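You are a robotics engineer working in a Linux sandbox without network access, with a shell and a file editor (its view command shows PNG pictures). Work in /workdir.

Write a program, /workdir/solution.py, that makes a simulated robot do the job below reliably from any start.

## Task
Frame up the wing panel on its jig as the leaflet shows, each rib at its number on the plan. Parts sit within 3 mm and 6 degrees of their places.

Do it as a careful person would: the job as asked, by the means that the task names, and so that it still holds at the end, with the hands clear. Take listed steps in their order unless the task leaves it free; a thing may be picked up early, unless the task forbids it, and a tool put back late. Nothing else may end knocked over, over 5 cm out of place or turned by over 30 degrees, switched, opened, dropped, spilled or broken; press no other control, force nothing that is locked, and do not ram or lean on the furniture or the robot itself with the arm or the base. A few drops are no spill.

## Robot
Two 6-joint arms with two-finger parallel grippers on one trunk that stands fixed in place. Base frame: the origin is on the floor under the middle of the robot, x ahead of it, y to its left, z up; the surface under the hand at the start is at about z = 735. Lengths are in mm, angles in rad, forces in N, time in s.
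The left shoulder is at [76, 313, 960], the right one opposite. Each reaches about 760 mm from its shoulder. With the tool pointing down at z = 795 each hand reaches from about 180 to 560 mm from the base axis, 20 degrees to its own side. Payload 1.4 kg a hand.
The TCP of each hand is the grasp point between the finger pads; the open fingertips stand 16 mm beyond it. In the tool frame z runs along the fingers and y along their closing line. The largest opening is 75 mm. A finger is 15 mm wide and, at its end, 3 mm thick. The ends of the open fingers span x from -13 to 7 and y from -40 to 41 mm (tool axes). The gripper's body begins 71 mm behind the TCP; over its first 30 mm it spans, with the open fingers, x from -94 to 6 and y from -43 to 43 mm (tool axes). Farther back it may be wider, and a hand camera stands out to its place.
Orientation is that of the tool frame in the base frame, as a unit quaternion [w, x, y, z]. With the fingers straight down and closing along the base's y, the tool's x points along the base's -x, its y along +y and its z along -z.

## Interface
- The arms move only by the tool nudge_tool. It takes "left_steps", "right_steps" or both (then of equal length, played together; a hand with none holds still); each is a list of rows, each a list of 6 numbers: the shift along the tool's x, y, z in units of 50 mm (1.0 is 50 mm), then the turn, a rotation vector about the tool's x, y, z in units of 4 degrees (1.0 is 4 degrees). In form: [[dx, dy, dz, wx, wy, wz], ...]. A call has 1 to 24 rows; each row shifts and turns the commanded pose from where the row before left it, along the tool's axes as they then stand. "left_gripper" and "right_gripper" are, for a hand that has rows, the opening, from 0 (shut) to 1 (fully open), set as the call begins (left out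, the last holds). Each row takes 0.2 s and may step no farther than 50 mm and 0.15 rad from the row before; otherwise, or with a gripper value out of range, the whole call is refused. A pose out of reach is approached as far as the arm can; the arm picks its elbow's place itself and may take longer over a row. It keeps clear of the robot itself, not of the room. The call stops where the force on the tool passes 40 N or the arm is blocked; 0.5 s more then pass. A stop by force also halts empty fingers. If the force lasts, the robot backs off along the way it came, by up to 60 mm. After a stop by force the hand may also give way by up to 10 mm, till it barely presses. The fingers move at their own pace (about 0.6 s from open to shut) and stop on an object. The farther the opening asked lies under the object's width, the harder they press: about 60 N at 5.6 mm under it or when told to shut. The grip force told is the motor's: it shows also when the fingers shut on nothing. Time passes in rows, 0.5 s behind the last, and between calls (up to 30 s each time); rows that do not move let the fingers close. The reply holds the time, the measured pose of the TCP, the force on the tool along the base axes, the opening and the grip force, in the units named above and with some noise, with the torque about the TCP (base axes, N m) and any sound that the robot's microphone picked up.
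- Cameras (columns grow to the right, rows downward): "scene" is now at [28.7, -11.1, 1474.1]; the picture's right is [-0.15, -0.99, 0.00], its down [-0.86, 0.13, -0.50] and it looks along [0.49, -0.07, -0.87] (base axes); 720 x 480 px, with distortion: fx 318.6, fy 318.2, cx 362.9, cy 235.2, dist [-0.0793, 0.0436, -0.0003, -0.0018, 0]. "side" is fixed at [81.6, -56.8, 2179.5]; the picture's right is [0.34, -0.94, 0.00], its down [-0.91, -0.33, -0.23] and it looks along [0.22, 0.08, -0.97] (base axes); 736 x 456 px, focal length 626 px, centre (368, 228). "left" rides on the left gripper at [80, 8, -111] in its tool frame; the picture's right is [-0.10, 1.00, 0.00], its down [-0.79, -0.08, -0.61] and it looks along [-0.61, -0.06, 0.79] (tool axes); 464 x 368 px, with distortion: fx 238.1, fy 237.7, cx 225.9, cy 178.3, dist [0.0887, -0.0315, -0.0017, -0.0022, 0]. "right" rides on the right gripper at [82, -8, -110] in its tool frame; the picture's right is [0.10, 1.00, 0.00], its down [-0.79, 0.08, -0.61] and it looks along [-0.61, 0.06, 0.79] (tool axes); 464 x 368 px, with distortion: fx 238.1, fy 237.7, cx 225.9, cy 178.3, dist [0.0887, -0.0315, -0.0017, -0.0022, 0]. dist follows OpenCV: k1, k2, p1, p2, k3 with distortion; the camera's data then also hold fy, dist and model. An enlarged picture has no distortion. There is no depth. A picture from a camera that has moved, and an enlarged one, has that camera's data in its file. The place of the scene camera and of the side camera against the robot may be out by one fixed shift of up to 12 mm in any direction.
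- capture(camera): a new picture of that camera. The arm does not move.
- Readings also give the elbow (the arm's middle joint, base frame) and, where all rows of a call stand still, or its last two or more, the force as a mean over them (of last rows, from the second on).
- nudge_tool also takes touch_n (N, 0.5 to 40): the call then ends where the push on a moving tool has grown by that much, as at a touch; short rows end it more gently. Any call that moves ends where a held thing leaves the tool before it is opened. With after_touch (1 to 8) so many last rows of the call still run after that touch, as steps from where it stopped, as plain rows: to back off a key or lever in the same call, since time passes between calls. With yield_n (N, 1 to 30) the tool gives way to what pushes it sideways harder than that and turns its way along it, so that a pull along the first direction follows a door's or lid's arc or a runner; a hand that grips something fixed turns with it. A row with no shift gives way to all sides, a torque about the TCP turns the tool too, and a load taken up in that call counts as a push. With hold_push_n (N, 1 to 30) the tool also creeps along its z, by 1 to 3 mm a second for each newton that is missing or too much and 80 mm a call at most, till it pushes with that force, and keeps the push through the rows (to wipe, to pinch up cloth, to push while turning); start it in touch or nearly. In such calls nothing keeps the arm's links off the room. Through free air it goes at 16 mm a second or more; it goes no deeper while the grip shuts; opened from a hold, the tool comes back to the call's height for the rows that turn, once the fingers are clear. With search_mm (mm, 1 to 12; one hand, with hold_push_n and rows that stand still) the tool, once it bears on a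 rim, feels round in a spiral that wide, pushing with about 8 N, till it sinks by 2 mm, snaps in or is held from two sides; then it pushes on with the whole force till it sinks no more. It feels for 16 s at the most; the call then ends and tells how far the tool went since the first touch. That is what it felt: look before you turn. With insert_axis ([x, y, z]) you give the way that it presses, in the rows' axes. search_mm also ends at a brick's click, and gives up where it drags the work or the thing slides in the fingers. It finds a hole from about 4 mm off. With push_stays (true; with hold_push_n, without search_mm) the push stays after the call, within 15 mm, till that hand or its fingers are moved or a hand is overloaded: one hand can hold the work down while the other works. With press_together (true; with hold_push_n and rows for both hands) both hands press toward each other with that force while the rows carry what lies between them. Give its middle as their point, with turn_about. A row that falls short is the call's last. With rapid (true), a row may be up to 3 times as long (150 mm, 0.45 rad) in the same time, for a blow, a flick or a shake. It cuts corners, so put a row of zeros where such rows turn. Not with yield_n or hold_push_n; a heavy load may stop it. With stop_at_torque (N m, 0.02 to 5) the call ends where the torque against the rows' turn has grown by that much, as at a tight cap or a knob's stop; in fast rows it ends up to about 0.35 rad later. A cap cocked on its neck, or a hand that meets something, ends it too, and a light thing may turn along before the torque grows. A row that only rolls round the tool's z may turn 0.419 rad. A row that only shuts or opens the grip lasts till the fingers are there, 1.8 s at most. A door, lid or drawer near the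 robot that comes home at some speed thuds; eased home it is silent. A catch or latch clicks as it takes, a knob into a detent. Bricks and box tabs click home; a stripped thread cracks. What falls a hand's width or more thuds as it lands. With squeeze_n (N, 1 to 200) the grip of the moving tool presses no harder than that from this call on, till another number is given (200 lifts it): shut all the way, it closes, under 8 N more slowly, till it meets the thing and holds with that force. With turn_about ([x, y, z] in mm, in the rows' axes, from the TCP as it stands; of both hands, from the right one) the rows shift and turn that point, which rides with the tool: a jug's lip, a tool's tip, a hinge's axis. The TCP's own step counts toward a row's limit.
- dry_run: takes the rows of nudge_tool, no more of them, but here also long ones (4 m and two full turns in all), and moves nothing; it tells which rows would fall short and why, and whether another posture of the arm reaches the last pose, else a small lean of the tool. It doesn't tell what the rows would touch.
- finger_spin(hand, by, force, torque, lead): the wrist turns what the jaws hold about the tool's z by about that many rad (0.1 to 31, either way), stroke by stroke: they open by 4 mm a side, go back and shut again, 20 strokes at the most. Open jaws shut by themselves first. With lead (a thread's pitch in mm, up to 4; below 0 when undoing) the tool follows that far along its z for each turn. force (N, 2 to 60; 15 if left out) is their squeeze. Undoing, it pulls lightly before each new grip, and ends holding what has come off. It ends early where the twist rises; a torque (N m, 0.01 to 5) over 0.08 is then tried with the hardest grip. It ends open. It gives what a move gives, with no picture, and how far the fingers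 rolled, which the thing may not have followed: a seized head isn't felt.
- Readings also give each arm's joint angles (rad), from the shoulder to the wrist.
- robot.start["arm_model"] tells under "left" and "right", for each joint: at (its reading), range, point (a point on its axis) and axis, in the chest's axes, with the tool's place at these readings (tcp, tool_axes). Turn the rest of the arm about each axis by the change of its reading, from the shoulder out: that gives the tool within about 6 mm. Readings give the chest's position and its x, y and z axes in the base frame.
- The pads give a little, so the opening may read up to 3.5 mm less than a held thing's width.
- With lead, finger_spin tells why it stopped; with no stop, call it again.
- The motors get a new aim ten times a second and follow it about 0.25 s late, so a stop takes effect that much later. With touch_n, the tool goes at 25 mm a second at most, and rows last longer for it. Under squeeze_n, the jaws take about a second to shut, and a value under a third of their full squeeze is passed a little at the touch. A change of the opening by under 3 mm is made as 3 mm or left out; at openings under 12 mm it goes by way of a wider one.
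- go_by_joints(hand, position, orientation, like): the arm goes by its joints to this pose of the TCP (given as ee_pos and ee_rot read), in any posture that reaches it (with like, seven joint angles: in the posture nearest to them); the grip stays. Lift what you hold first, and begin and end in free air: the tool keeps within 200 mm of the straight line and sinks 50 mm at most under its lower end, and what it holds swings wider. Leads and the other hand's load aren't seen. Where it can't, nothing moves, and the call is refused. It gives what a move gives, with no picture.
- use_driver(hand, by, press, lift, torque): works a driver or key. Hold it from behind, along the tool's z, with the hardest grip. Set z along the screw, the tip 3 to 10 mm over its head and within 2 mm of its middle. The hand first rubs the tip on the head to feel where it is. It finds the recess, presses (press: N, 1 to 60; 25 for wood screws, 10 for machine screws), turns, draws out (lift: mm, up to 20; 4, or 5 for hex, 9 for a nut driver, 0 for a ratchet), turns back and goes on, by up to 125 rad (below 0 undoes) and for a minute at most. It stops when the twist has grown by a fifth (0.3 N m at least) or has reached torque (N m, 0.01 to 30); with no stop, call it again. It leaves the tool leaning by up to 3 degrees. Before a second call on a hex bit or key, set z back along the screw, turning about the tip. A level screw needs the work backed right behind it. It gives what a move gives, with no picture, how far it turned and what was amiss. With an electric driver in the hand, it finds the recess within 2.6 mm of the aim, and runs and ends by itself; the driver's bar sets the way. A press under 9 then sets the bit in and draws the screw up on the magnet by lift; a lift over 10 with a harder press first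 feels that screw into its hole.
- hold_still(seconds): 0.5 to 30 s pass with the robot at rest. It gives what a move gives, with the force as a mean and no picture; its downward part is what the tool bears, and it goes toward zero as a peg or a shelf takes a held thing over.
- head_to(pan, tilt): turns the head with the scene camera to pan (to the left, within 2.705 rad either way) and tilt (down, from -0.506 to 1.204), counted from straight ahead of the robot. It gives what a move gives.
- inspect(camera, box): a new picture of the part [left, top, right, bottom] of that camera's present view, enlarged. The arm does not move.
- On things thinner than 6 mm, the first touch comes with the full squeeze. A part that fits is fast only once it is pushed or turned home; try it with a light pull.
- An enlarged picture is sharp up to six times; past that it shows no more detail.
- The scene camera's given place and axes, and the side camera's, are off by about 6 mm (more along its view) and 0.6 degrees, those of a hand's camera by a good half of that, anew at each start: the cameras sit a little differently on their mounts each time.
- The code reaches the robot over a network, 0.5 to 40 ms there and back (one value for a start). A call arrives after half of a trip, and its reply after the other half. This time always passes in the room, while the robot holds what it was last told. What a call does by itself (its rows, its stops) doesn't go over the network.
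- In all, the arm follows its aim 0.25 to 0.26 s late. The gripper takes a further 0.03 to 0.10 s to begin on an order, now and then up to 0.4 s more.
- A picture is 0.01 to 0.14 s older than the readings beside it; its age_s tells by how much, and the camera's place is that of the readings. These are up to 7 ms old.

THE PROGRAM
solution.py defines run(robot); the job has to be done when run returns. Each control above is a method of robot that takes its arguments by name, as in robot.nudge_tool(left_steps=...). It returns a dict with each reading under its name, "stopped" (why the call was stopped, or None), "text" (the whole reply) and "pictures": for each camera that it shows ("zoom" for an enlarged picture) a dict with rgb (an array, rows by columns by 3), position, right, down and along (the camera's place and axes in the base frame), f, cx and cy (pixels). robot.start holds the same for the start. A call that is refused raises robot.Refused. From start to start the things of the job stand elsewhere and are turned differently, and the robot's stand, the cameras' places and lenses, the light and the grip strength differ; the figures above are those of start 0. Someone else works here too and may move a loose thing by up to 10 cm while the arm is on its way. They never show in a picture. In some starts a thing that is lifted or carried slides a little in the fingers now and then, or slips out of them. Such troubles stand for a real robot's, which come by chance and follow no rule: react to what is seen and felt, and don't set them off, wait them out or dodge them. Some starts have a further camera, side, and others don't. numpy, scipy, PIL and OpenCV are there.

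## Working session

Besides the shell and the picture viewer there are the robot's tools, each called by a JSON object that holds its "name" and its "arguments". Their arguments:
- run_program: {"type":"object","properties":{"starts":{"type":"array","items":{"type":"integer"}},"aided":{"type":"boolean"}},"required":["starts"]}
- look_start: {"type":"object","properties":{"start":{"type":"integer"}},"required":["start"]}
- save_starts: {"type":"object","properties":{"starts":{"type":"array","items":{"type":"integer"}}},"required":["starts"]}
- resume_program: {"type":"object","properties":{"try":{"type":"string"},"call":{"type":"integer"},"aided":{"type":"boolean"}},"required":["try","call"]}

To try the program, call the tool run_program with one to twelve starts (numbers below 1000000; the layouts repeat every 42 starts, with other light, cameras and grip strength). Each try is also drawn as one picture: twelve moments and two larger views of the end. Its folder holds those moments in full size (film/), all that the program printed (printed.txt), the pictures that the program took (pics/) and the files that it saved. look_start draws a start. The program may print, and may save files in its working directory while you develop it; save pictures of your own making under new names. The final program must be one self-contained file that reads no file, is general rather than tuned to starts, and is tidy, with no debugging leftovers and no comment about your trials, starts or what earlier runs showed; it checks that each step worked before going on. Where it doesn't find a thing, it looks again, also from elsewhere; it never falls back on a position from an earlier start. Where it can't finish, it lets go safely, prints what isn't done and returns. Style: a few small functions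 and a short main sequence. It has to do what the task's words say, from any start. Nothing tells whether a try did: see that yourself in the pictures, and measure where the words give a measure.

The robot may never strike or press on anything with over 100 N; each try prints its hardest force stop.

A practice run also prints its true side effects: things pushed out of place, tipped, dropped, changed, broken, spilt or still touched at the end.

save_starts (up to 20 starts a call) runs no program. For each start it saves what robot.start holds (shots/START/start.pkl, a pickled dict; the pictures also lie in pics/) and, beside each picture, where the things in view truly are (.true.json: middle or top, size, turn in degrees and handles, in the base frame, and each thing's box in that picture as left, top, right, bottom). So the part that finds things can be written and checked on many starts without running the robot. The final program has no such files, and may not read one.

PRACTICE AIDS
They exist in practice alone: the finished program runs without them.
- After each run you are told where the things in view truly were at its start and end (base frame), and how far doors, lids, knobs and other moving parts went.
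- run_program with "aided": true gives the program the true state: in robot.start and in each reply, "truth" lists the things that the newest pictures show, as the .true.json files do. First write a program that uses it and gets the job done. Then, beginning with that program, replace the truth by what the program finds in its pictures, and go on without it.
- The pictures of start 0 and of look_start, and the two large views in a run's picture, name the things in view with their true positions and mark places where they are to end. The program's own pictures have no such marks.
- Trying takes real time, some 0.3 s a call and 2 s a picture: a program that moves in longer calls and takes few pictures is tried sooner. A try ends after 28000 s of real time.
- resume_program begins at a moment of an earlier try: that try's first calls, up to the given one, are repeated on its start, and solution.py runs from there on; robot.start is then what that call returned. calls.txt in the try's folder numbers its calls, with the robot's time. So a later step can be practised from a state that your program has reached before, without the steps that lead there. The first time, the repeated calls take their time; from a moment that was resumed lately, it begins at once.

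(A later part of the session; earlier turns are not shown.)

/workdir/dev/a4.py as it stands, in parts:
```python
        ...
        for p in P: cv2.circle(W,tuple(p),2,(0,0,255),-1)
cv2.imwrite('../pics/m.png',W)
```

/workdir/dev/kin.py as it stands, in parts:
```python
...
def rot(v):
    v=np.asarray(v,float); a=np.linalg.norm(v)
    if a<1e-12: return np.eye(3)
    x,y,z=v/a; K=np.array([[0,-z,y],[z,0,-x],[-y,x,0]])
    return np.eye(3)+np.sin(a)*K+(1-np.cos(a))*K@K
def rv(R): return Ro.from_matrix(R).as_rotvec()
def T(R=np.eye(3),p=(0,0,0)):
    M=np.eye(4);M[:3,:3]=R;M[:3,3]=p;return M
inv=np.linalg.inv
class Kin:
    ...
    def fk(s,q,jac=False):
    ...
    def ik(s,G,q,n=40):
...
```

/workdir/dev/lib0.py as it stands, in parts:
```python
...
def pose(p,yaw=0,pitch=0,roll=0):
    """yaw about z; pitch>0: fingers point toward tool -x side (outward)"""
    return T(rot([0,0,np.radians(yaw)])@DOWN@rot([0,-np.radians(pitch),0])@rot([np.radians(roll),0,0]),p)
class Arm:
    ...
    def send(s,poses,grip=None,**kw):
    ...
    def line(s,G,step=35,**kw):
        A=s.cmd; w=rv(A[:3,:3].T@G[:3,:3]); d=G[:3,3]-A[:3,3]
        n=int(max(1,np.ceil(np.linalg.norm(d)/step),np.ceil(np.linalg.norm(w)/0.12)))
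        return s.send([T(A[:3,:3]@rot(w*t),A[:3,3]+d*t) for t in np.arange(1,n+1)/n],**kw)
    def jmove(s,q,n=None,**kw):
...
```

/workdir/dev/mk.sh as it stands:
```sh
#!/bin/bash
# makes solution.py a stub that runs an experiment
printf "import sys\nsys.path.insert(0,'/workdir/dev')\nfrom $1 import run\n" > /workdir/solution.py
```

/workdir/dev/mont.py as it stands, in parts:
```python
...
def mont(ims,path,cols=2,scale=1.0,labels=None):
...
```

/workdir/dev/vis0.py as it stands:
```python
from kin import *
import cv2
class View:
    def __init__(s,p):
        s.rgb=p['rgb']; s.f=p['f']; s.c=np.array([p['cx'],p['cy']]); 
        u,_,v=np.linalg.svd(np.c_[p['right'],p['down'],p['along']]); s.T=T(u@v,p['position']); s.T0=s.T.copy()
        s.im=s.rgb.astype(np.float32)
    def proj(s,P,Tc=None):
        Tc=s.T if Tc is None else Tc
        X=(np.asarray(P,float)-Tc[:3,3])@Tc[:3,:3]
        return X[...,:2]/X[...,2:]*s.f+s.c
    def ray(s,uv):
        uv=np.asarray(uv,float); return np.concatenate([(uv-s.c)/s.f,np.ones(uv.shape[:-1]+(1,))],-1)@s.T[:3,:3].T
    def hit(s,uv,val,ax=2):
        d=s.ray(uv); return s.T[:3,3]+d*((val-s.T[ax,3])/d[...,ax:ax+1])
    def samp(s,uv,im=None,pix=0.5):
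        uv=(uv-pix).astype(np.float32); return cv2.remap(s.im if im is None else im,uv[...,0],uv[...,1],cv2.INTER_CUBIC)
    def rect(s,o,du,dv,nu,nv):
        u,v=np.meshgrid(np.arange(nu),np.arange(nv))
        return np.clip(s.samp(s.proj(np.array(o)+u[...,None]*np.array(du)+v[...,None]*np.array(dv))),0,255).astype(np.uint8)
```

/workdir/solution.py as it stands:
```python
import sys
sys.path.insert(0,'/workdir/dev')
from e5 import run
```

View /workdir/pics/m.png

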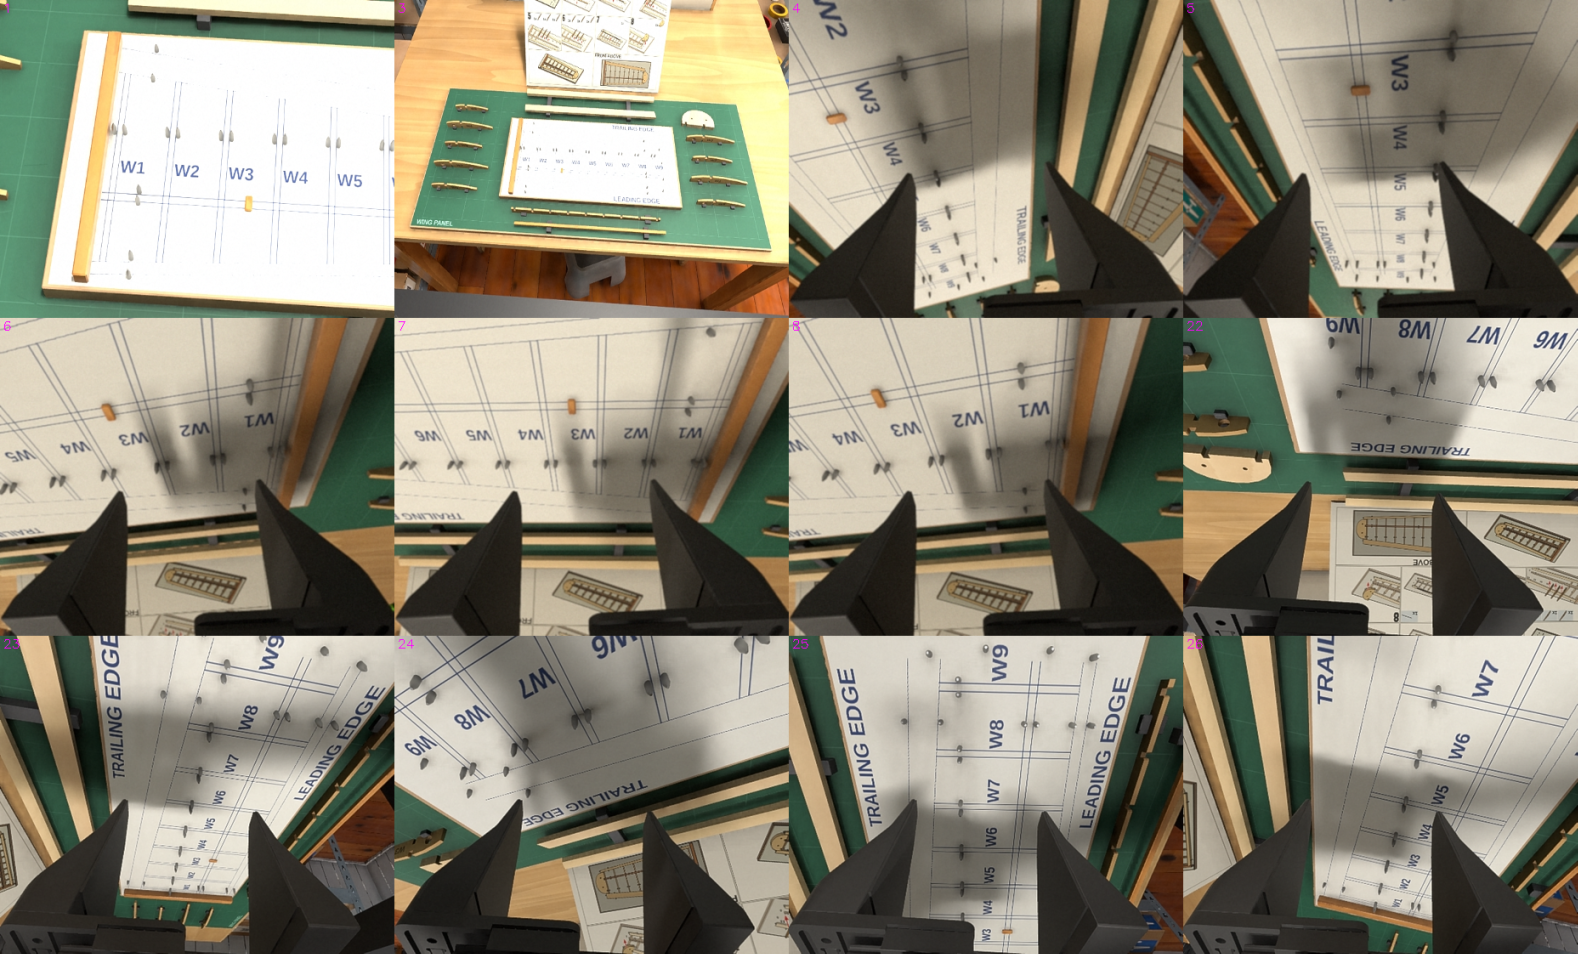

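```bash
cd /workdir/dev && cat > fit0.py <<'EOF'
from vis0 import *; from mont import *
import pickle
from scipy.optimize import least_squares
from scipy.ndimage import gaussian_filter1d
P0=dict(y1=190.,pitch=45.,hw=2.5,sx=-34.5,sw=3.,te0=69.3,te8=30.8,tew=22.,le0=-85.2,le8=-67.,lew=9.,px=103.,py=231.)
def plan(p):
    S=[]
    y=lambda k:p['y1']-p['pitch']*k
    te=lambda k:p['te0']+(p['te8']-p['te0'])*k/8; le=lambda k:p['le0']+(p['le8']-p['le0'])*k/8
    for k in range(9):
        for s in (-1,1): S.append(([le(k)+2,y(k)+s*p['hw'],0],[te(k)-2,y(k)+s*p['hw'],0],14))
    for s in (-1,1): S.append(([p['sx']+s*p['sw'],y(0),0],[p['sx']+s*p['sw'],y(8),0],60))
    for f,o in ((te,0),(te,p['tew']),(le,0),(le,-p['lew'])): S.append(([f(0)+o,y(0),0],[f(8)+o,y(8),0],60))
    return S
def pts(S):
    P=[];D=[]
    for a,b,n in S:
        a=np.array(a,float);b=np.array(b,float);t=(np.arange(n)+.5)/n
        P.append(a+t[:,None]*(b-a));D.append(np.tile((b-a)/np.linalg.norm(b-a),(n,1)))
    return np.vstack(P),np.vstack(D)
def ridge_map(v,s=1.2):
    g=np.log(v.im[...,:2].mean(2)+8)
    r=cv2.GaussianBlur(g,(0,0),s*3)-cv2.GaussianBlur(g,(0,0),s*.7)
    bg=cv2.morphologyEx(v.im,cv2.MORPH_CLOSE,np.ones((9,9)))
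    paper=(bg.min(2)/(bg.max(2)+1)>0.62)&(bg.max(2)>60)
    top=np.log(bg[...,:2].mean(2)+8)-cv2.GaussianBlur(g,(0,0),.8)
    return np.clip(top,0,0.15)*paper
def coarse(v,P,rng=8):
    m=cv2.GaussianBlur(ridge_map(v),(0,0),2.0); m-=cv2.GaussianBlur(m,(0,0),10)
    H,W=m.shape; best=(-1e9,)
    for (step,n) in ((0.6,int(rng/0.6)),):
        g=np.radians(np.arange(-n,n+1)*step)
        X=(P-v.T[:3,3])@v.T[:3,:3]; X=X[X[:,2]>30]; uv=X[:,:2]/X[:,2:]*v.f+v.c
        X=X[(uv[:,0]>-50)&(uv[:,0]<W+50)&(uv[:,1]>-50)&(uv[:,1]<H+50)]
        w=np.stack(np.meshgrid(g,g,np.radians(np.arange(-6,7,1.5))),-1).reshape(-1,3)
        Rs=Ro.from_rotvec(w).as_matrix().astype(np.float32); Y=np.einsum('nj,kjl->knl',X.astype(np.float32),Rs); uv=(Y[...,:2]/Y[...,2:]*v.f+v.c).astype(np.float32)
        sc=cv2.remap(m.astype(np.float32),uv[...,0],uv[...,1],cv2.INTER_LINEAR).sum(1)
        k=sc.argmax(); v.T=v.T@T(Rs[k].astype(float))
def measure(v,P,D,reach):
    X=(P-v.T[:3,3])@v.T[:3,2]; uv=v.proj(P); t=v.proj(P+D*.1)-uv; t/=np.linalg.norm(t,axis=1)[:,None]; n=t[:,::-1]*[-1,1]
    H,W=v.im.shape[:2]; ok=(X>30)&(uv[:,0]>6)&(uv[:,0]<W-6)&(uv[:,1]>6)&(uv[:,1]<H-6)
    ix=np.where(ok)[0]; s=np.arange(-reach-5,reach+5.1,.5)
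    pr=np.mean([v.samp(uv[ix,None]+n[ix,None]*s[:,None]+t[ix,None]*a) for a in (-2,-1,0,1,2)],0)
    g=np.log(np.maximum(pr[...,:2].mean(2),0)+8)
    g=gaussian_filter1d(g,1.2,axis=1); r=np.minimum(g[:,:-10],g[:,10:])-g[:,5:-5]; c=(g[:,:-8]+g[:,8:])[:,1:-1]/2-g[:,5:-5]; s=s[5:-5]
    pk=(c[:,1:-1]>c[:,:-2])&(c[:,1:-1]>=c[:,2:])&(r[:,1:-1]>0.015)&(np.abs(s[1:-1])<=reach)
    sc=np.where(pk,-np.abs(s[1:-1]),-99); k=sc.argmax(1)+1; i=np.arange(len(ix))
    a,b,d=c[i,k-1],c[i,k],c[i,k+1]; off=s[k]+.25*(a-d)/(a-2*b+d-1e-9)
    mx=pr.max(1); good=(sc.max(1)>-99)&(mx.min(1)/(mx.max(1)+1)>0.6)&(mx.max(1)>60)
    ix=ix[good]; return ix,uv[ix]+n[ix]*off[good,None],n[ix]
def step(x): return T(rot(x[3:]/200),x[:3])
def fitpose(v,P,D,reaches=(7,5,3,2,2)):
    for reach in reaches:
        ix,m,n=measure(v,P,D,reach)
        f=lambda x:np.r_[((v.proj(P[ix],v.T@step(x))-m)*n).sum(1),x*0.02]
        r=least_squares(f,np.zeros(6),loss='cauchy',f_scale=reach/6); v.T=v.T@step(r.x)
    v.m=(ix,m,n); e=f(np.zeros(6))[:-6]; return len(ix),np.median(np.abs(e))
if __name__=='__main__':
    VV=[]
    for run in ('011_start0','011_start12'):
        C,am,o=pickle.load(open(f'../runs/{run}/out.pkl','rb')); P,D=pts(plan(P0)); V=[]
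        for x in o:
            v=View(x[5]); v.T[:3,3]-=C; v.T0=v.T.copy(); v.x=x; coarse(v,P,8 if x[0]!='scene' else 2); r=fitpose(v,P,D)
            d=inv(v.T0)@v.T; print(x[1],r[0],round(r[1],2),np.round(v.T[:3,3]-v.T0[:3,3],1),np.round(np.degrees(v.T0[:3,:3]@rv(d[:3,:3])),1)); v.r=r; V.append(v)
        VV.append((C,am,V))
    pickle.dump(VV,open('vv.pkl','wb'))
EOF
python3 fit0.py | pr -2 -t -w 150
```

```text
scene 479 0.13 [ 7.7 -3.3  1. ] [ 0.2  0.7 -1. ]			   scene 79 0.75 [-24.6 -44.6  -5. ] [ 4.5 -0.1	 1.5]
scene 315 0.18 [ 6.6 -3.9 -0.2] [ 0.2  0.6 -1. ]			   scene 87 0.24 [-3.  23.5  6.9] [-1.3	 1.4  0.1]
scene 192 0.25 [ 30.4 -43.3   9.4] [ 1.4  2.4 -0.3]			   scene 187 0.21 [ 1.2 13.1 -5.9] [-0.4 -0.2  0.1]
scene 565 0.11 [ 0.4  3.2 -3.2] [ 0.1  0.1 -1. ]			   scene 140 0.97 [-79.	 -29.6 -43.1] [-0.2 -8.2  0.8]
left 287 0.07 [-6.4  0.8 -2.7] [2.5 1.2 3.3]				   left 252 0.11 [ 4.4 -1.3 -1.8] [ 1.	-2.3 -2.2]
left 304 0.11 [-5.9  0.2 -2.7] [2.6 0.7 2.7]				   left 325 0.1 [ 5.6 -1.5 -5.7] [ 0.5 -2.6 -2.7]
left 394 0.11 [-4.5  0.3  2.2] [3.9 1.	2.6]				   left 257 0.11 [-1.6	1.6 -7.2] [ 1.2 -1.9 -3.1]
left 137 0.18 [-20.1  -8.   -5.5] [2.3 0.9 2.5]				   left 381 0.15 [ -1.3	  1.9 -10. ] [ 0.6 -2.6 -2.6]
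left 120 0.11 [ 6.4 -7.	 -5.7] [2.  0.3 3. ]				   left 188 0.13 [ 0.8	3.2 -0.4] [ 1.4 -0.  -2.2]
left 345 0.15 [ 8.1 -5.6 -6.4] [3.5 0.5 2.7]				   left 381 0.18 [-2.4	1.2 -9.3] [ 0.5 -2.3 -3. ]
left 146 0.1 [-17.6  -9.5  -4.1] [2.5 1.5 3.3]				   left 181 0.24 [-10.8	 -2.3  -6.6] [ 0.7 -2.2 -3.1]
left 125 0.08 [ 6.4 -7.9 -5.6] [2.7 1.	3. ]				   left 190 0.11 [-1.3	1.8 -8.3] [ 0.6 -2.  -2.2]
left 355 0.11 [-5.7  0.8 -2.5] [2.9 0.4 3.3]				   left 266 0.1 [-4.5  3.4 -9.9] [ 1.1 -2.2 -2.7]
left 362 0.19 [ 5.4 -6.2 -6.6] [2.8 0.4 2.3]				   left 230 0.11 [-1.	1.6 -7.7] [ 0.8 -2.  -1.8]
left 151 0.1 [ 5.2 -9.5 -4.1] [1.4 0.1 3.2]				   left 185 0.26 [ 6.1 -4.8 -3. ] [-0.1	 2.8 -3.1]
left 103 0.19 [10.7 14.4  1.1] [-2.1  2.8  2.6]				   left 319 0.14 [ 3.1 -5.4 -5.3] [ 0.8 -2.5 -1.9]
left 157 0.27 [-6.  -7.2 -9. ] [ 2.  -2.   3.3]				   left 451 0.13 [ -3.1	  0.6 -10.9] [ 0.4 -2.6 -3.3]
left 261 0.41 [-10.8  -5.7 -10. ] [ 2.7 -3.4  2.7]			   left 262 0.12 [-8.	1.2 -9. ] [ 0.3 -1.9 -3.2]
left 152 0.57 [-11.8   2.4 -11.4] [ 0.2 -2.6  2. ]			   left 284 0.14 [ -8.1	 -0.6 -11.6] [ 0.9 -2.9 -2.7]
left 201 0.38 [-4.3 -6.8 -7.8] [ 1.5 -1.1  3.8]				   left 91 0.09 [-1.   2.  -7.1] [ 1.  -2.  -2.1]
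left 266 0.42 [-7.  -6.2 -9.7] [ 1.7 -3.2  2.5]				   left 171 0.2 [-9.8 -2.  -5.9] [-0.1 -1.4 -3.4]
left 333 0.08 [-7.6 -3.	  1. ] [3.4 1.4 2.8]				   left 453 0.15 [ 3.  -5.  -0.6] [ 1.3 -2.9 -1.8]
right 267 0.14 [ 10.4 -11.9   7. ] [-0.4  4.1  1.4]			   right 116 0.04 [-9.2 -1.5 -0.7] [-1.6 -0.6  0.9]
right 337 0.08 [ 10.5 -10.9   4.1] [0.5 4.4 1.8]			   right 506 0.12 [ 1.2 -3.4  3.1] [-1.7 -2.   0.8]
right 359 0.09 [ 14.  -10.6   5.8] [0.4 3.6 0.8]			   right 156 0.11 [-8.2	 0.3 -2.5] [-1.1 -0.1  1.6]
right 317 0.15 [ 8.  -4.2 -0.7] [-0.4  3.8  0.6]			   right 358 0.11 [-0.1 -0.1  3.1] [-1.2 -1.7  0.9]
right 406 0.16 [  9.7 -10.7   6.2] [-0.7  3.5  2.1]			   right 349 0.14 [-0.5 -1.9  3.9] [-1.7 -1.5  0.9]
right 340 0.18 [11.  -7.   5.6] [-0.6  4.8  1. ]			   right 300 0.08 [-7.9	 6.8 -2.2] [-0.7 -1.1  1.9]
right 334 0.21 [ 4.3  0.8 -2.5] [-0.2  4.2  0.8]			   right 299 0.1 [-6.6	8.3 -0.8] [-0.	-1.2  1.9]
right 309 0.11 [ 9.5 -2.7 -1.6] [0.1 3.4 1.3]				   right 202 0.09 [-6.8 -0.7 -1.4] [-1.2 -0.3  0.7]
right 441 0.12 [11.1 -9.   6.6] [-0.5  4.1  1.1]			   right 173 0.11 [-9.4	 7.5 -1.9] [-1.2 -1.4  2.1]
right 248 0.12 [ 8.7 -9.   2.6] [1.3 4.1 1. ]				   right 453 0.08 [-6.6	 0.3 -1.7] [-0.9 -1.   0.9]
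right 181 0.51 [-2.4 -0.4  2.2] [0.4 0.	 0.8]				   right 104 0.03 [-7.8	 0.8 -1.3] [-1.4 -1.   0.9]
right 339 0.15 [10.1 -6.9 -3.6] [-0.8  4.1  0.5]			   right 270 0.09 [-5.7	 0.6 -2. ] [-0.5 -1.   1.8]
right 237 0.08 [ 8.1 -7.2  7.6] [0.9 4.6 1.3]				   right 388 0.11 [ 0.4 -2.2  2.6] [-1.7 -1.5  1.1]
right 316 0.09 [ 11.1 -12.2   5.7] [0.	4.3 1.1]			   right 212 0.08 [-7.6	 7.4 -1.2] [-0.6 -0.7  1.9]
right 262 0.31 [2.1 0.1 0.6] [0.1 0.7 0.5]				   right 323 0.09 [-6.3	 1.6 -1.7] [-1.2 -1.   1.2]
right 280 0.11 [ 12.3 -12.9   5.5] [0.5 4.6 1.2]			   right 157 0.08 [-7.6	 0.3 -2. ] [-0.9 -0.1  1.6]
right 129 0.04 [ 4.3 -6.1  4.9] [0.4 3.9 1.3]				   right 291 0.09 [-7.5	 0.3 -1. ] [-1.6 -0.7  1.1]
right 282 0.1 [ 10.8 -12.4   5.1] [0.  4.6 1.3]				   right 310 0.11 [-6.9 -1.5 -2.4] [-1.2 -1.2  1.6]
```

```bash
cd /workdir/dev && cat > fit1.py <<'EOF'
from fit0 import *
VV=pickle.load(open('vv.pkl','rb'))
def grav(K,q):
    M=np.eye(4);P=[];A=[]
    for i in range(6):
        P.append(M[:3,:3]@K.pt[i]+M[:3,3]);A.append(M[:3,:3]@K.ax[i])
        R=rot(K.ax[i]*(q[i]-K.at[i])); M=M@T(R,K.pt[i]-R@K.pt[i])
    M=M@K.T0; g=M[:3,:3]@[-35,0,-110]+M[:3,3]
    ms=[(1,1.4,(P[1]+P[2])/2),(2,1.0,(P[2]+P[3])/2),(3,0.5,(P[3]+P[5])/2),(5,0.9,g)]
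    return np.array([sum(m*A[j]@np.cross(c-P[j],[0,0,-9.81e-3]) for l,m,c in ms if l>=j) for j in range(6)])
def prep(C,am,V,side):
    K=Kin(am[side]); W=[v for v in V if v.x[1]==side]
    Cw=T(np.eye(3),C)
    Xs=[inv(v.x[2])@Cw@v.T0 for v in W]
    X=T(Ro.from_matrix([x[:3,:3] for x in Xs]).mean().as_matrix(),np.mean([x[:3,3] for x in Xs],0))
    for v in W: v.q=K.ik(Cw@v.T0@inv(X),v.x[3])[0]; v.tau=grav(K,v.q)
    return K,W,X,Cw
def pred(K,X,Cw,v,x):
    return inv(Cw)@K.fk(v.q+x[:6]/200+x[12:18]/200*v.tau)@X@step(x[6:12])
def err(A,B):
    D=inv(A)@B; return np.r_[(D@[0,0,170,1])[:3]-[0,0,170],rv(D[:3,:3])*100]
if __name__=='__main__':
  P,D=pts(plan(P0))
  for C,am,V in VV:
    for side in ('left','right'):
        K,W,X,Cw=prep(C,am,V,side); x=np.zeros(18)
        for it in range(3):
            r=least_squares(lambda x:np.r_[np.concatenate([err(pred(K,X,Cw,v,x),v.T)*(1 if v.r[1]<.25 else .1) for v in W]),x*np.r_[[.1]*6,[.3]*3,[.5]*3,[.3]*6]],x,loss='cauchy',f_scale=2); x=r.x
            if it<2:
                for v in W: v.T=pred(K,X,Cw,v,x); coarse(v,P,2); v.r=fitpose(v,P,D)
        print(side,'X',X[:3,3],'off',np.round(x[:6]*5,1),'mount',np.round(x[6:12],1),'flex',np.round(x[12:]*5,1))
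        for v in W:
            qt=K.ik(Cw@v.T@inv(X@step(x[6:12])),v.q)[0]
            print(v.r[0],'%.2f'%v.r[1],np.round(err(pred(K,X,Cw,v,x),v.T),1),np.round((qt-v.q)*1000).astype(int),np.round(v.tau[1:],2),np.round((v.x[6]-v.q)*1000).astype(int))
  pickle.dump(VV,open('vv2.pkl','wb'))
EOF
python3 fit1.py | sed 's/  */ /g'
```

```text
left X [ 80.319 7.872 -110.128] off [-2.1 70.7 43.1 31.7 39.8 46.3] mount [-3.3 4.6 -1.1 0.1 -0.6 -0. ] flex [ -0. -2.2 -17.9 7.4 -5.6 0.1]
287 0.07 [-0.3 -1.2 -0.4 -0.2 -0.2 -0.7] [ -6 48 -46 37 34 47] [10.99 4.88 0.26 -0.05 0.01] [ 3 19 -10 -14 -10 -23]
304 0.11 [-0. 0.1 1.2 -0.2 -1.1 -0.2] [ -4 65 -84 58 32 40] [12.07 4.94 0.24 -0.05 0.01] [ -1 32 -32 44 23 22]
394 0.11 [ 0.5 -0.3 -2.3 0.6 0.1 -0.1] [ -4 47 -44 41 44 46] [10.61 4.55 -0.05 0.05 -0.01] [ 1 -25 27 -27 -34 0]
239 0.11 [-1.5 -1.2 -0.4 0.2 -1.1 0.6] [ 0 51 -36 31 35 37] [ 8.7 4.6 0.33 -0.02 -0. ] [ -2 -26 19 -26 22 40]
120 0.11 [0.7 0.1 1.1 0. 0.1 0.1] [ -4 49 -50 35 41 44] [11.24 4.97 0.28 -0.07 0.01] [ 6 28 -27 59 23 11]
345 0.15 [ 3.8 0.7 0.5 -0.5 0.7 0.8] [ -5 44 -32 31 51 42] [9.79 4.6 0.02 0.02 0. ] [ 7 -32 38 -32 -29 23]
226 0.12 [-1. -1.3 -0.6 0.4 0.3 -0.1] [ 1 51 -41 37 41 53] [ 9.41 4.66 0.24 0.01 -0. ] [ -3 -34 29 -46 0 -39]
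125 0.08 [-0.2 0.2 1.6 0.2 0.5 0.6] [ 0 65 -80 53 47 47] [11.73 4.87 0.18 0.02 -0. ] [ 4 18 -18 69 -13 24]
354 0.11 [ 0.5 -2.6 -0.7 0.2 -0.3 -1.1] [ -9 50 -49 41 35 47] [11.57 4.74 0.08 -0.08 0.01] [ 7 -34 25 -23 17 -34]
362 0.19 [ 0.8 -0.6 -1.1 0.1 -0.5 0.8] [ -1 44 -33 32 40 37] [10.18 4.58 0.14 -0.03 0. ] [ -3 -34 22 -20 15 41]
151 0.10 [-2.6 1.6 -1.2 -0.2 -0.3 -0.9] [ 0 43 -48 33 35 52] [11.5 4.96 0.3 -0.06 0. ] [ -1 29 -26 42 19 -40]
161 0.14 [ 0.1 -1.8 -2.3 -0.1 0.4 0.9] [ 5 60 -52 50 39 49] [ 8.39 4.41 0.15 0.07 -0.01] [ -4 -27 19 -20 -19 37]
181 0.13 [-0.3 2.1 0.1 -0.2 0.5 -0.7] [ -3 51 -48 38 41 54] [ 9.8 4.55 0.1 -0.01 0. ] [ 8 23 -19 14 17 -42]
321 0.11 [0.5 1.4 1.4 0.1 0.5 1. ] [ -2 76 -106 70 47 42] [11.86 4.79 0.09 0.04 -0. ] [ 3 26 -21 38 -18 24]
271 0.09 [-0.1 -1. -1.1 0.3 0. 0.6] [ 1 52 -41 40 39 45] [ 9.2 4.49 0.17 0.06 -0.01] [ -1 -28 16 -46 10 30]
236 0.11 [ 0.9 1.2 0.3 0.2 0.7 -1.1] [ -6 50 -44 39 36 55] [ 9.34 4.64 0.35 -0.01 -0.01] [ 9 4 24 -26 17 -37]
305 0.10 [-0.1 3.3 1.7 -0.9 -0.4 -0.2] [ -5 48 -50 28 40 41] [11.02 4.72 0.07 -0.03 0.01] [ 7 23 -16 64 19 16]
333 0.08 [-0.9 2.8 1.6 0.4 -0. -0.4] [ 4 77 -111 72 41 55] [12.01 4.69 0. 0.04 -0.01] [ -3 16 0 9 -20 -44]
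right X [ 81.347 -8.486 -109.189] off [-31.5 86.3 -18.2 59.2 -41.8 -43.8] mount [ 3.2 7. -3.7 0.7 -0.5 -1.8] flex [-0. -3.2 -8.7 30.2 -9.1 0.3]
268 0.14 [-0.4 0.5 0.8 0.7 -0.2 -0.3] [-33 68 -97 91 -42 -47] [11.73 4.86 0.18 0.05 -0.01] [ 5 34 -49 4 -3 28]
337 0.08 [ 0.3 -2.4 -0.1 0.2 -0.1 -1.3] [-26 63 -74 75 -41 -49] [10.56 4.7 0.08 0.11 -0.01] [ -6 -33 22 -10 -15 39]
359 0.10 [ 1.4 1.6 -0.9 -0.8 -0.2 0.1] [-29 56 -76 68 -35 -39] [11.28 4.6 -0.05 0.12 0. ] [ -3 17 -24 37 -13 -1]
379 0.17 [ 0.2 -2.3 -2.4 0.4 -0.2 1. ] [-38 57 -58 70 -41 -42] [9.49 4.59 0.12 0.01 0. ] [ 9 -29 14 -17 -10 -37]
406 0.16 [-0.5 -1.4 -1.5 -0.2 0.6 -1.2] [-29 43 -44 58 -39 -54] [10.53 4.76 0.18 0.1 -0.01] [ -8 22 -16 7 9 43]
390 0.12 [ 0.1 0.3 2.5 0.1 0. -0.3] [-35 62 -82 69 -42 -50] [12.12 4.67 -0.02 -0.03 0. ] [ 4 32 -34 31 17 26]
394 0.16 [ 0.4 2.1 0.6 -0.1 -0.7 0.8] [-28 56 -57 68 -43 -29] [ 8.67 4.31 0.22 -0. 0.01] [ -3 -25 9 -24 -16 -42]
369 0.15 [-1.5 0.6 0.7 -0.2 0.1 -0.1] [-32 60 -75 71 -44 -46] [10.83 4.85 0.2 -0. 0.01] [ 8 27 -30 60 13 43]
441 0.12 [-2.5 0.1 -0.2 -0.1 0.2 -0. ] [-37 45 -48 54 -43 -51] [10.69 4.66 0.02 -0.03 0.01] [ 9 3 15 8 13 28]
248 0.12 [-0.5 -1.1 -3.4 -1.1 0.3 -0.5] [-21 60 -82 73 -34 -40] [10.98 4.45 -0.18 0.07 0.01] [ -6 18 -10 15 -15 35]
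236 0.12 [ 4. 1.5 0.9 1. -0.4 0.4] [ -25 89 -139 106 -43 -33] [11.71 4.63 -0.06 0.05 -0.01] [ -5 27 -25 3 -11 -41]
339 0.15 [-0.8 -2.3 -0.2 0.6 0.9 1.4] [ -37 79 -110 94 -44 -44] [11.56 4.58 -0.1 -0.1 0. ] [ 5 -23 -5 -1 10 -11]
237 0.08 [ 0.6 -1. -2.9 -0. 0.6 -0.3] [-26 49 -50 58 -44 -44] [ 9.27 4.3 -0.03 0.02 0. ] [ -5 -30 15 -15 9 41]
316 0.09 [-0.5 1. 0.2 -0.1 -0.4 0. ] [-33 54 -65 70 -40 -43] [10.58 4.78 0.17 0.08 -0.01] [ 6 18 -19 29 -16 22]
374 0.11 [ 2.8 2. -0.4 0.2 -0.6 0.2] [-26 68 -99 81 -40 -33] [11.31 4.56 -0.12 0.05 -0. ] [ -7 21 -16 24 -12 -43]
280 0.11 [-1.5 0. 0.7 0.6 -0.9 -1. ] [-33 67 -86 84 -40 -49] [11.28 4.56 -0.04 0.1 -0. ] [ 5 -37 26 -22 -14 38]
129 0.04 [ 5.1 -1. 0.3 -0.4 0.3 0.8] [-23 51 -51 58 -47 -32] [10.17 4.92 0.35 0.01 -0. ] [ -4 -22 5 -18 10 -41]
282 0.10 [ 0.8 0.6 0.5 0.3 -0.1 -0.4] [-33 63 -87 79 -44 -48] [11.58 4.77 0.1 0.03 -0. ] [ 4 26 -31 29 8 30]
left X [ 80.101 7.798 -110.174] off [ 16.3 -30. 30.4 -54.9 26.6 -35. ] mount [ 1.7 -0.5 0.7 0.6 -0.4 -0.5] flex [ 0. 1.7 1.8 -1.1 8.5 0.6]
285 0.11 [-1.4 -0.6 -1.5 0. 0.9 0.1] [ 16 -41 101 -92 30 -30] [12.21 4.95 0.26 -0.04 0.01] [ 6 18 -11 -19 -7 -13]
369 0.14 [ 0.1 -1. 0.8 0. 0.8 0.3] [ 18 -25 71 -81 31 -30] [11.84 4.65 -0.05 0.05 -0.01] [ 9 -37 23 5 -13 20]
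257 0.11 [-2.4 -0.3 -0.4 0.2 -0.9 0.8] [ 21 -11 34 -51 25 -42] [ 9.95 4.77 0.33 -0.02 -0. ] [ -5 -32 20 -26 18 37]
381 0.15 [ 0. 1.5 0.6 -1. -0.1 -0.3] [ 16 -19 51 -70 29 -34] [10.8 4.8 0.12 0.02 -0. ] [ 6 26 -33 55 -14 23]
233 0.12 [-1. -1.5 -0.5 0.3 0.3 -0.2] [ 19 -13 43 -56 28 -29] [10.64 4.8 0.23 0.01 -0. ] [ 0 -32 10 -34 3 -28]
381 0.18 [-2.1 0.4 0.1 -0.6 -0.7 0.3] [ 19 -13 42 -63 27 -39] [11.06 4.83 0.22 -0.02 -0. ] [ -2 24 -28 20 25 43]
181 0.24 [ 0.5 0.3 -0.1 0.8 -0.3 0.4] [ 12 -16 43 -57 19 -44] [ 9.74 4.58 0.15 0.07 -0.01] [ -4 -33 16 -13 -15 33]
191 0.11 [ 0.6 0.6 -0.3 -0.4 0.2 -1.1] [ 14 -20 51 -65 23 -28] [11.07 4.74 0.1 -0.02 0. ] [ 6 29 -27 16 12 -21]
266 0.10 [ 1.4 1.5 1.3 -0.3 -0.1 0.3] [ 12 -13 39 -57 29 -41] [10.46 4.71 0.2 0.05 -0.01] [ 5 -26 12 -21 -10 38]
230 0.11 [ 0.7 0.6 0.4 -0. 0.7 -0.9] [ 14 -12 38 -55 25 -26] [10.54 4.8 0.34 -0.01 -0. ] [ 4 -4 15 -24 14 -34]
278 0.13 [ 2.1 1.2 0.4 0.7 -0.5 0. ] [ 13 -48 113 -97 23 -41] [12.22 4.69 -0.01 0.16 0.01] [ -7 13 5 -4 -12 19]
319 0.14 [-0. -1. 0.8 0.4 0.9 -0.6] [ 18 -9 40 -59 33 -23] [11.44 4.87 0.24 0.03 0. ] [ 4 -32 14 -17 8 -34]
451 0.12 [-2.1 -0.2 -0.5 -0.6 -1.1 0.8] [ 21 -17 50 -67 29 -43] [11.59 4.88 0.19 0.06 -0.01] [-8 17 -5 6 11 36]
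262 0.12 [-0.4 -1.3 -0.6 0.4 -0.8 0.1] [ 17 -16 48 -63 20 -41] [10.84 4.58 0. 0.03 0. ] [ -5 -36 26 -24 10 26]
284 0.14 [-0.7 0.3 0.7 -0.9 -0.2 -0.4] [ 18 -18 50 -69 33 -31] [10.31 4.55 -0.01 0.15 -0.01] [ -3 -23 11 -4 -33 -18]
91 0.09 [ 2.6 0.3 -2.7 -0.6 0.2 -0.5] [ 13 -50 110 -93 25 -34] [12.09 5.01 0.35 -0.05 0. ] [ 4 24 -16 12 14 -14]
171 0.20 [ 1.1 -0.7 -0.6 1.4 -0.6 0.5] [ 13 -21 54 -65 13 -47] [10.91 4.61 -0.06 -0.05 0. ] [ -9 -37 22 5 10 41]
454 0.16 [ 0.3 -0. 0.4 0.7 0.8 -0.1] [ 20 -14 39 -59 37 -24] [9.52 4.69 0.39 0.05 0.01] [ 7 -28 11 -20 -13 -35]
right X [ 79.505 -7.58 -110.054] off [ 9.7 -31.9 35. -29.9 23.8 -16.4] mount [ 0.2 -2.4 -4.5 1.8 -0.1 -0.2] flex [ 0. 1.5 -0.9 13. 2.5 0.6]
116 0.04 [-0.8 0.8 -1.4 -0.3 -0.1 -0. ] [ 9 -25 38 -27 25 -17] [ 9.92 5.04 0.49 0.01 -0.01] [ 6 21 13 -49 16 13]
506 0.12 [ 0.2 -0.6 -1.4 0.4 -1.3 0.3] [ 9 -32 61 -51 30 -5] [11.56 4.69 0. 0.08 -0. ] [ 7 14 0 9 -22 -35]
156 0.11 [-0.6 -0.5 0.5 0.6 0.6 -0.6] [ 7 -12 26 -21 18 -27] [11.22 4.92 0.33 -0.04 -0.01] [ 8 -39 26 -23 24 39]
358 0.11 [-0.2 0.7 0.7 -0.1 -1.2 0.7] [ 11 -17 36 -39 25 -2] [11.76 4.54 -0.17 -0.11 -0. ] [ 8 5 18 -6 -15 -34]
349 0.14 [ 1.4 -0.5 -0.9 0.6 -0.3 0.3] [ 11 -25 53 -36 29 -11] [12.2 4.89 0.21 -0.04 0.01] [ 6 11 6 -34 -19 -11]
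300 0.08 [-0.7 -0.5 0.5 -0.3 0.3 -0.6] [ 11 -15 33 -30 27 -22] [11.58 4.73 0.05 0.11 -0. ] [ -8 -44 37 -20 -9 36]
299 0.10 [ 0.1 -1.9 -1.1 0.5 0.5 -0.4] [ 12 -15 32 -35 19 -21] [11.14 4.59 -0.09 0.06 0.01] [ -8 -37 31 11 21 23]
202 0.09 [ 0.2 -0.5 0.7 0.4 -0.2 0.7] [ 8 -10 22 -19 20 -11] [10.97 4.94 0.36 -0.05 0. ] [ 6 -34 18 -21 16 -38]
173 0.11 [-0.5 0.1 -0.5 -0.6 1.4 -0.6] [ 13 -25 47 -40 31 -28] [11.06 4.83 0.25 0.07 -0.01] [ -9 21 -17 12 -17 34]
453 0.08 [ 0.3 0.8 0.1 -0.3 -0.4 0.7] [ 9 -17 32 -31 24 -9] [11.37 4.85 0.15 0.01 -0. ] [ 8 28 -30 21 18 -33]
104 0.03 [-0.3 0.3 -1.9 -1. -0.5 0.3] [ 11 -47 89 -63 28 -11] [12.02 4.86 0.18 0.01 -0. ] [ 2 9 11 -3 -23 -21]
270 0.09 [-1.4 1.9 1.5 -0.1 0.6 -0. ] [ 4 -23 48 -45 23 -27] [11.96 4.5 -0.19 0.07 0.01] [ 5 5 19 -5 -9 33]
388 0.11 [ 0.8 -1.1 0.2 0.4 -0.5 0.5] [ 10 -18 40 -36 28 -9] [11.47 4.63 -0.03 -0.01 -0. ] [ 8 -39 31 -24 -14 -25]
212 0.08 [-0.4 -1.4 -0.8 0.4 0.2 -0.8] [ 12 -13 25 -23 20 -22] [10.17 4.71 0.14 0.04 -0.01] [ -8 -35 22 -15 13 19]
323 0.09 [ 1. 0.6 0.1 -0.5 -0.4 0.4] [ 12 -19 37 -37 26 -8] [11.63 4.67 -0.02 0.09 -0.01] [ -6 23 -19 10 -18 -39]
157 0.08 [-0.9 -0.3 0.7 0.9 0.4 -0.3] [ 5 -11 23 -20 16 -25] [10.74 4.88 0.24 -0. -0.01] [ 8 -32 25 -28 25 34]
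291 0.09 [ 1.7 0.4 0.8 -0. -0.2 -0.1] [ 15 -14 25 -24 28 -11] [ 9.57 4.64 0.3 0.03 -0.01] [ -2 -27 14 -27 -16 -34]
310 0.11 [ 0.9 1.2 0.4 -0.6 0.9 -0.5] [ 10 -18 34 -33 22 -26] [11.48 5.07 0.39 0.03 -0.01] [ 3 37 -41 37 22 39]
```

```bash
cd /workdir/dev && cat > fit2.py <<'EOF'
from fit0 import *
VV=pickle.load(open('vv2.pkl','rb'))
V=[v for C,am,W in VV for v in W if v.r[0]>220 and v.r[1]<.2]
p=dict(P0); free=['hw','sw','te0','te8','tew','le0','le8','lew']
for it in range(4):
    P,D=pts(plan(p))
    for v in V: v.r=fitpose(v,P,D,(2,2))
    # Gauss-Newton with the poses marginalised
    A=[];b=[]
    for v in V:
        ix,m,n=v.m; f=lambda P,x:((v.proj(P[ix],v.T@step(x))-m)*n).sum(1)
        e=f(P,np.zeros(6)); w=1/np.sqrt(1+(e/.3)**2)
        Jx=np.stack([(f(P,np.eye(6)[i]*.01)-e)/.01 for i in range(6)],1)*w[:,None]
        Jp=np.stack([(f(pts(plan({**p,k:p[k]+.01}))[0],np.zeros(6))-e)/.01 for k in free],1)*w[:,None]
        Q=np.eye(len(e))-Jx@np.linalg.pinv(Jx); A.append(Q@Jp); b.append(Q@(e*w))
    d=np.linalg.lstsq(np.vstack(A),-np.concatenate(b),rcond=None)[0]
    for k,x in zip(free,d): p[k]+=x
    print({k:round(float(p[k]),2) for k in free},np.mean([v.r[1] for v in V]))
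pickle.dump((p,V),open('vv3.pkl','wb'))
# median mosaics at z=0 and z=9
out=[]
for z in (0,8):
    S=[]
    for v in V:
        if v.x[1]=='scene': continue
        u,w=np.meshgrid(np.arange(1920),np.arange(900)); X=np.stack([112.5-w/4,240-u/4,z+0*u],-1); uv=v.proj(X)
        im=v.samp(uv); ok=(uv[...,0]>2)&(uv[...,0]<461)&(uv[...,1]>2)&(uv[...,1]<185)&(np.linalg.norm(X-v.T[:3,3],axis=-1)<330)&((X-v.T[:3,3])@v.T[:3,2]>0)
        im=im/np.percentile(im[ok],80,axis=0)*200; S.append((np.where(ok[...,None],im,0).astype(np.float16),ok))
    out.append(np.clip(sum(s.astype(np.float32) for s,_ in S)/(sum(o.astype(float) for _,o in S)[...,None]+1e-6),0,255).astype(np.uint8))
    break
im=out[0].copy()
for x in range(-100,101,10): cv2.putText(im,str(x),(0,int((112.5-x)*4)+3),0,.35,(255,0,0)); cv2.line(im,(28,int((112.5-x)*4)),(36,int((112.5-x)*4)),(255,0,0))
mont([im],'../pics/m.png',1)
EOF
python3 fit2.py
```

```text
{'hw': 2.49, 'sw': 2.93, 'te0': 69.31, 'te8': 31.2, 'tew': 21.97, 'le0': -84.68, 'le8': -66.81, 'lew': 9.04} 0.11912289241302546
{'hw': 2.49, 'sw': 2.92, 'te0': 69.29, 'te8': 31.27, 'tew': 21.97, 'le0': -84.61, 'le8': -66.8, 'lew': 9.05} 0.05611747641868692
{'hw': 2.49, 'sw': 2.92, 'te0': 69.29, 'te8': 31.28, 'tew': 21.97, 'le0': -84.59, 'le8': -66.81, 'lew': 9.06} 0.05237590773464648
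{'hw': 2.49, 'sw': 2.92, 'te0': 69.28, 'te8': 31.28, 'tew': 21.97, 'le0': -84.58, 'le8': -66.81, 'lew': 9.06} 0.05198704914116617
```

View /workdir/pics/m.png

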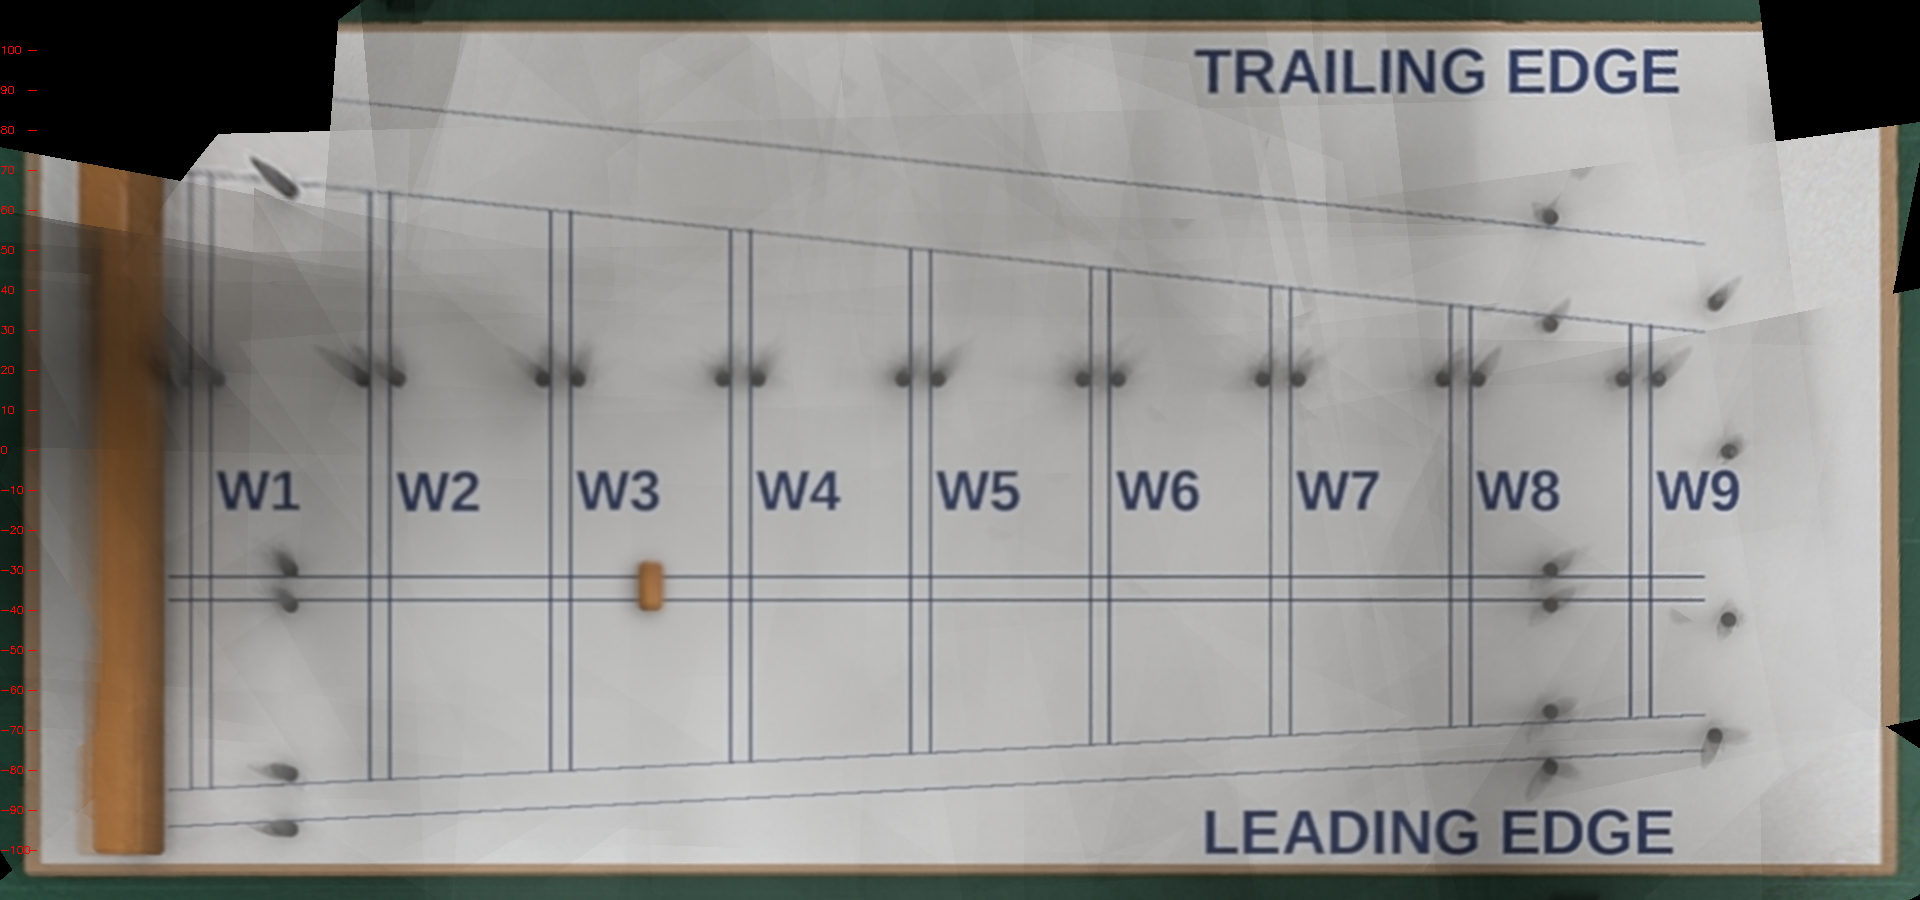

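```bash
cd /workdir/dev && cat > e6.py <<'EOF'
from lib0 import *
from vis0 import *
import fit1
def run(robot):
    C,am,V=fit1.pickle.load(open('/workdir/dev/vv2.pkl','rb'))[0]
    out=[]; AR={s:Arm(robot,s) for s in ('left','right')}
    for side,A in AR.items():
        K,W,X,Cw=fit1.prep(C,am,V,side)
        A.x=fit1.least_squares(lambda x:np.r_[np.concatenate([fit1.err(fit1.pred(K,X,Cw,v,np.r_[x,[0]*6]),v.T) for v in W]),x*.1],np.zeros(12),loss='cauchy',f_scale=2).x; A.X=X@fit1.step(A.x[6:])
    def cam(A): return A.K.fk((A.q+A.qr)/2+A.x[:6]/200)@A.X
    def go(A,p,yaw=0,pit=0,ro=0):
        G=pose(C+p,yaw,pit,ro); q,e=A.K.ik(G,A.qc,200)
        if e>1: print('unreach',p,e)
        A.jmove(q-A.x[:6]/200); A.send([A.cmd]*2)
    def shot(A,p,w,tag):
        Tc=cam(A); X=inv(Tc)@np.r_[C+p,1]; u=X[0]/X[2]*238+226; v=X[1]/X[2]*238+178; h=w/X[2]*238/2
        box=[max(0,u-h),max(0,v-h*.79),min(464,u+h),min(368,v+h*.79)]
        print(len(out),tag,np.round(box))
        try: pic=robot.inspect(camera=A.side,box=box)['pictures']['zoom']
        except Exception as e: print(e); return
        out.append((tag,A.side,inv(T(np.eye(3),C))@Tc,pic))
    L,R=AR['left'],AR['right']
    go(R,[-200,-400,200],0)
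    go(L,[-100,350,120],0,25); go(L,[-70,357,38],0,28)
    shot(L,[-88,357,-3],140,'W6'); shot(L,[-88,385,-3],50,'W6nose'); shot(L,[-88,325,-3],60,'W6tail'); shot(L,[-32,352,0],170,'W2')
    go(L,[-60,357,70],0,-5); shot(L,[-88,357,-3],140,'W6top'); shot(L,[-88,390,-3],50,'W6top')
    go(L,[-60,170,70],0,0); go(L,[-115,165,45],0,25); shot(L,[-134,175,-3],70,'web root'); shot(L,[-166,140,0],70,'spar holder')
    go(L,[-115,80,45],0,25); shot(L,[-134,77,-3],60,'web key')
    go(L,[-20,160,45],0,25); shot(L,[-34,167,3],35,'pins'); shot(L,[-34,77,3],40,'key'); shot(L,[18,145,3],40,'pins'); shot(L,[-60,198,8],60,'fence')
    go(L,[-60,170,90],-90,0); go(L,[-140,190,50],-90,20); shot(L,[-150,185,0],70,'web end');
    go(L,[-60,200,100],-90,0); go(L,[140,210,55],-90,20,15); shot(L,[141,198,3],50,'TE end'); shot(L,[187,198,8],50,'LE end'); shot(L,[165,160,3],120,'both')
    go(L,[0,210,120],0,0); go(L,[-250,450,220],0,0)
    go(R,[-100,-330,120],0,20); go(R,[-70,-340,38],0,28); shot(R,[-88,-340,-3],150,'W5'); shot(R,[-32,-345,0],180,'W1'); shot(R,[-88,-320,-3],50,'W5 notch')
    go(R,[0,-320,100],0,20); go(R,[150,-314,45],0,28); shot(R,[143,-314,-3],120,'tip');shot(R,[122,-285,-5],45,'tip');shot(R,[122,-335,-5],45,'tip')
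    go(R,[130,-314,80],90,0); shot(R,[143,-314,-3],130,'tip')
    go(R,[140,-270,60],90,0,-10); shot(R,[143,-314,-3],130,'tip')
    go(R,[140,-190,55],90,20,-15); shot(R,[141,-186,3],50,'TE end'); shot(R,[187,-186,8],50,'LE end')
    go(R,[-60,-170,100],0,0); go(R,[-115,-160,45],0,25); shot(R,[-134,-160,-3],70,'web tip'); shot(R,[-134,-100,-3],70,'web')
    pickle.dump(out,open('out.pkl','wb'))
EOF
sed -i "s/^VV=pickle.load(open('vv.pkl','rb'))/VV=pickle.load(open('\/workdir\/dev\/vv.pkl','rb'))/" fit1.py; ./mk.sh e6
```

```text
(no output)
```

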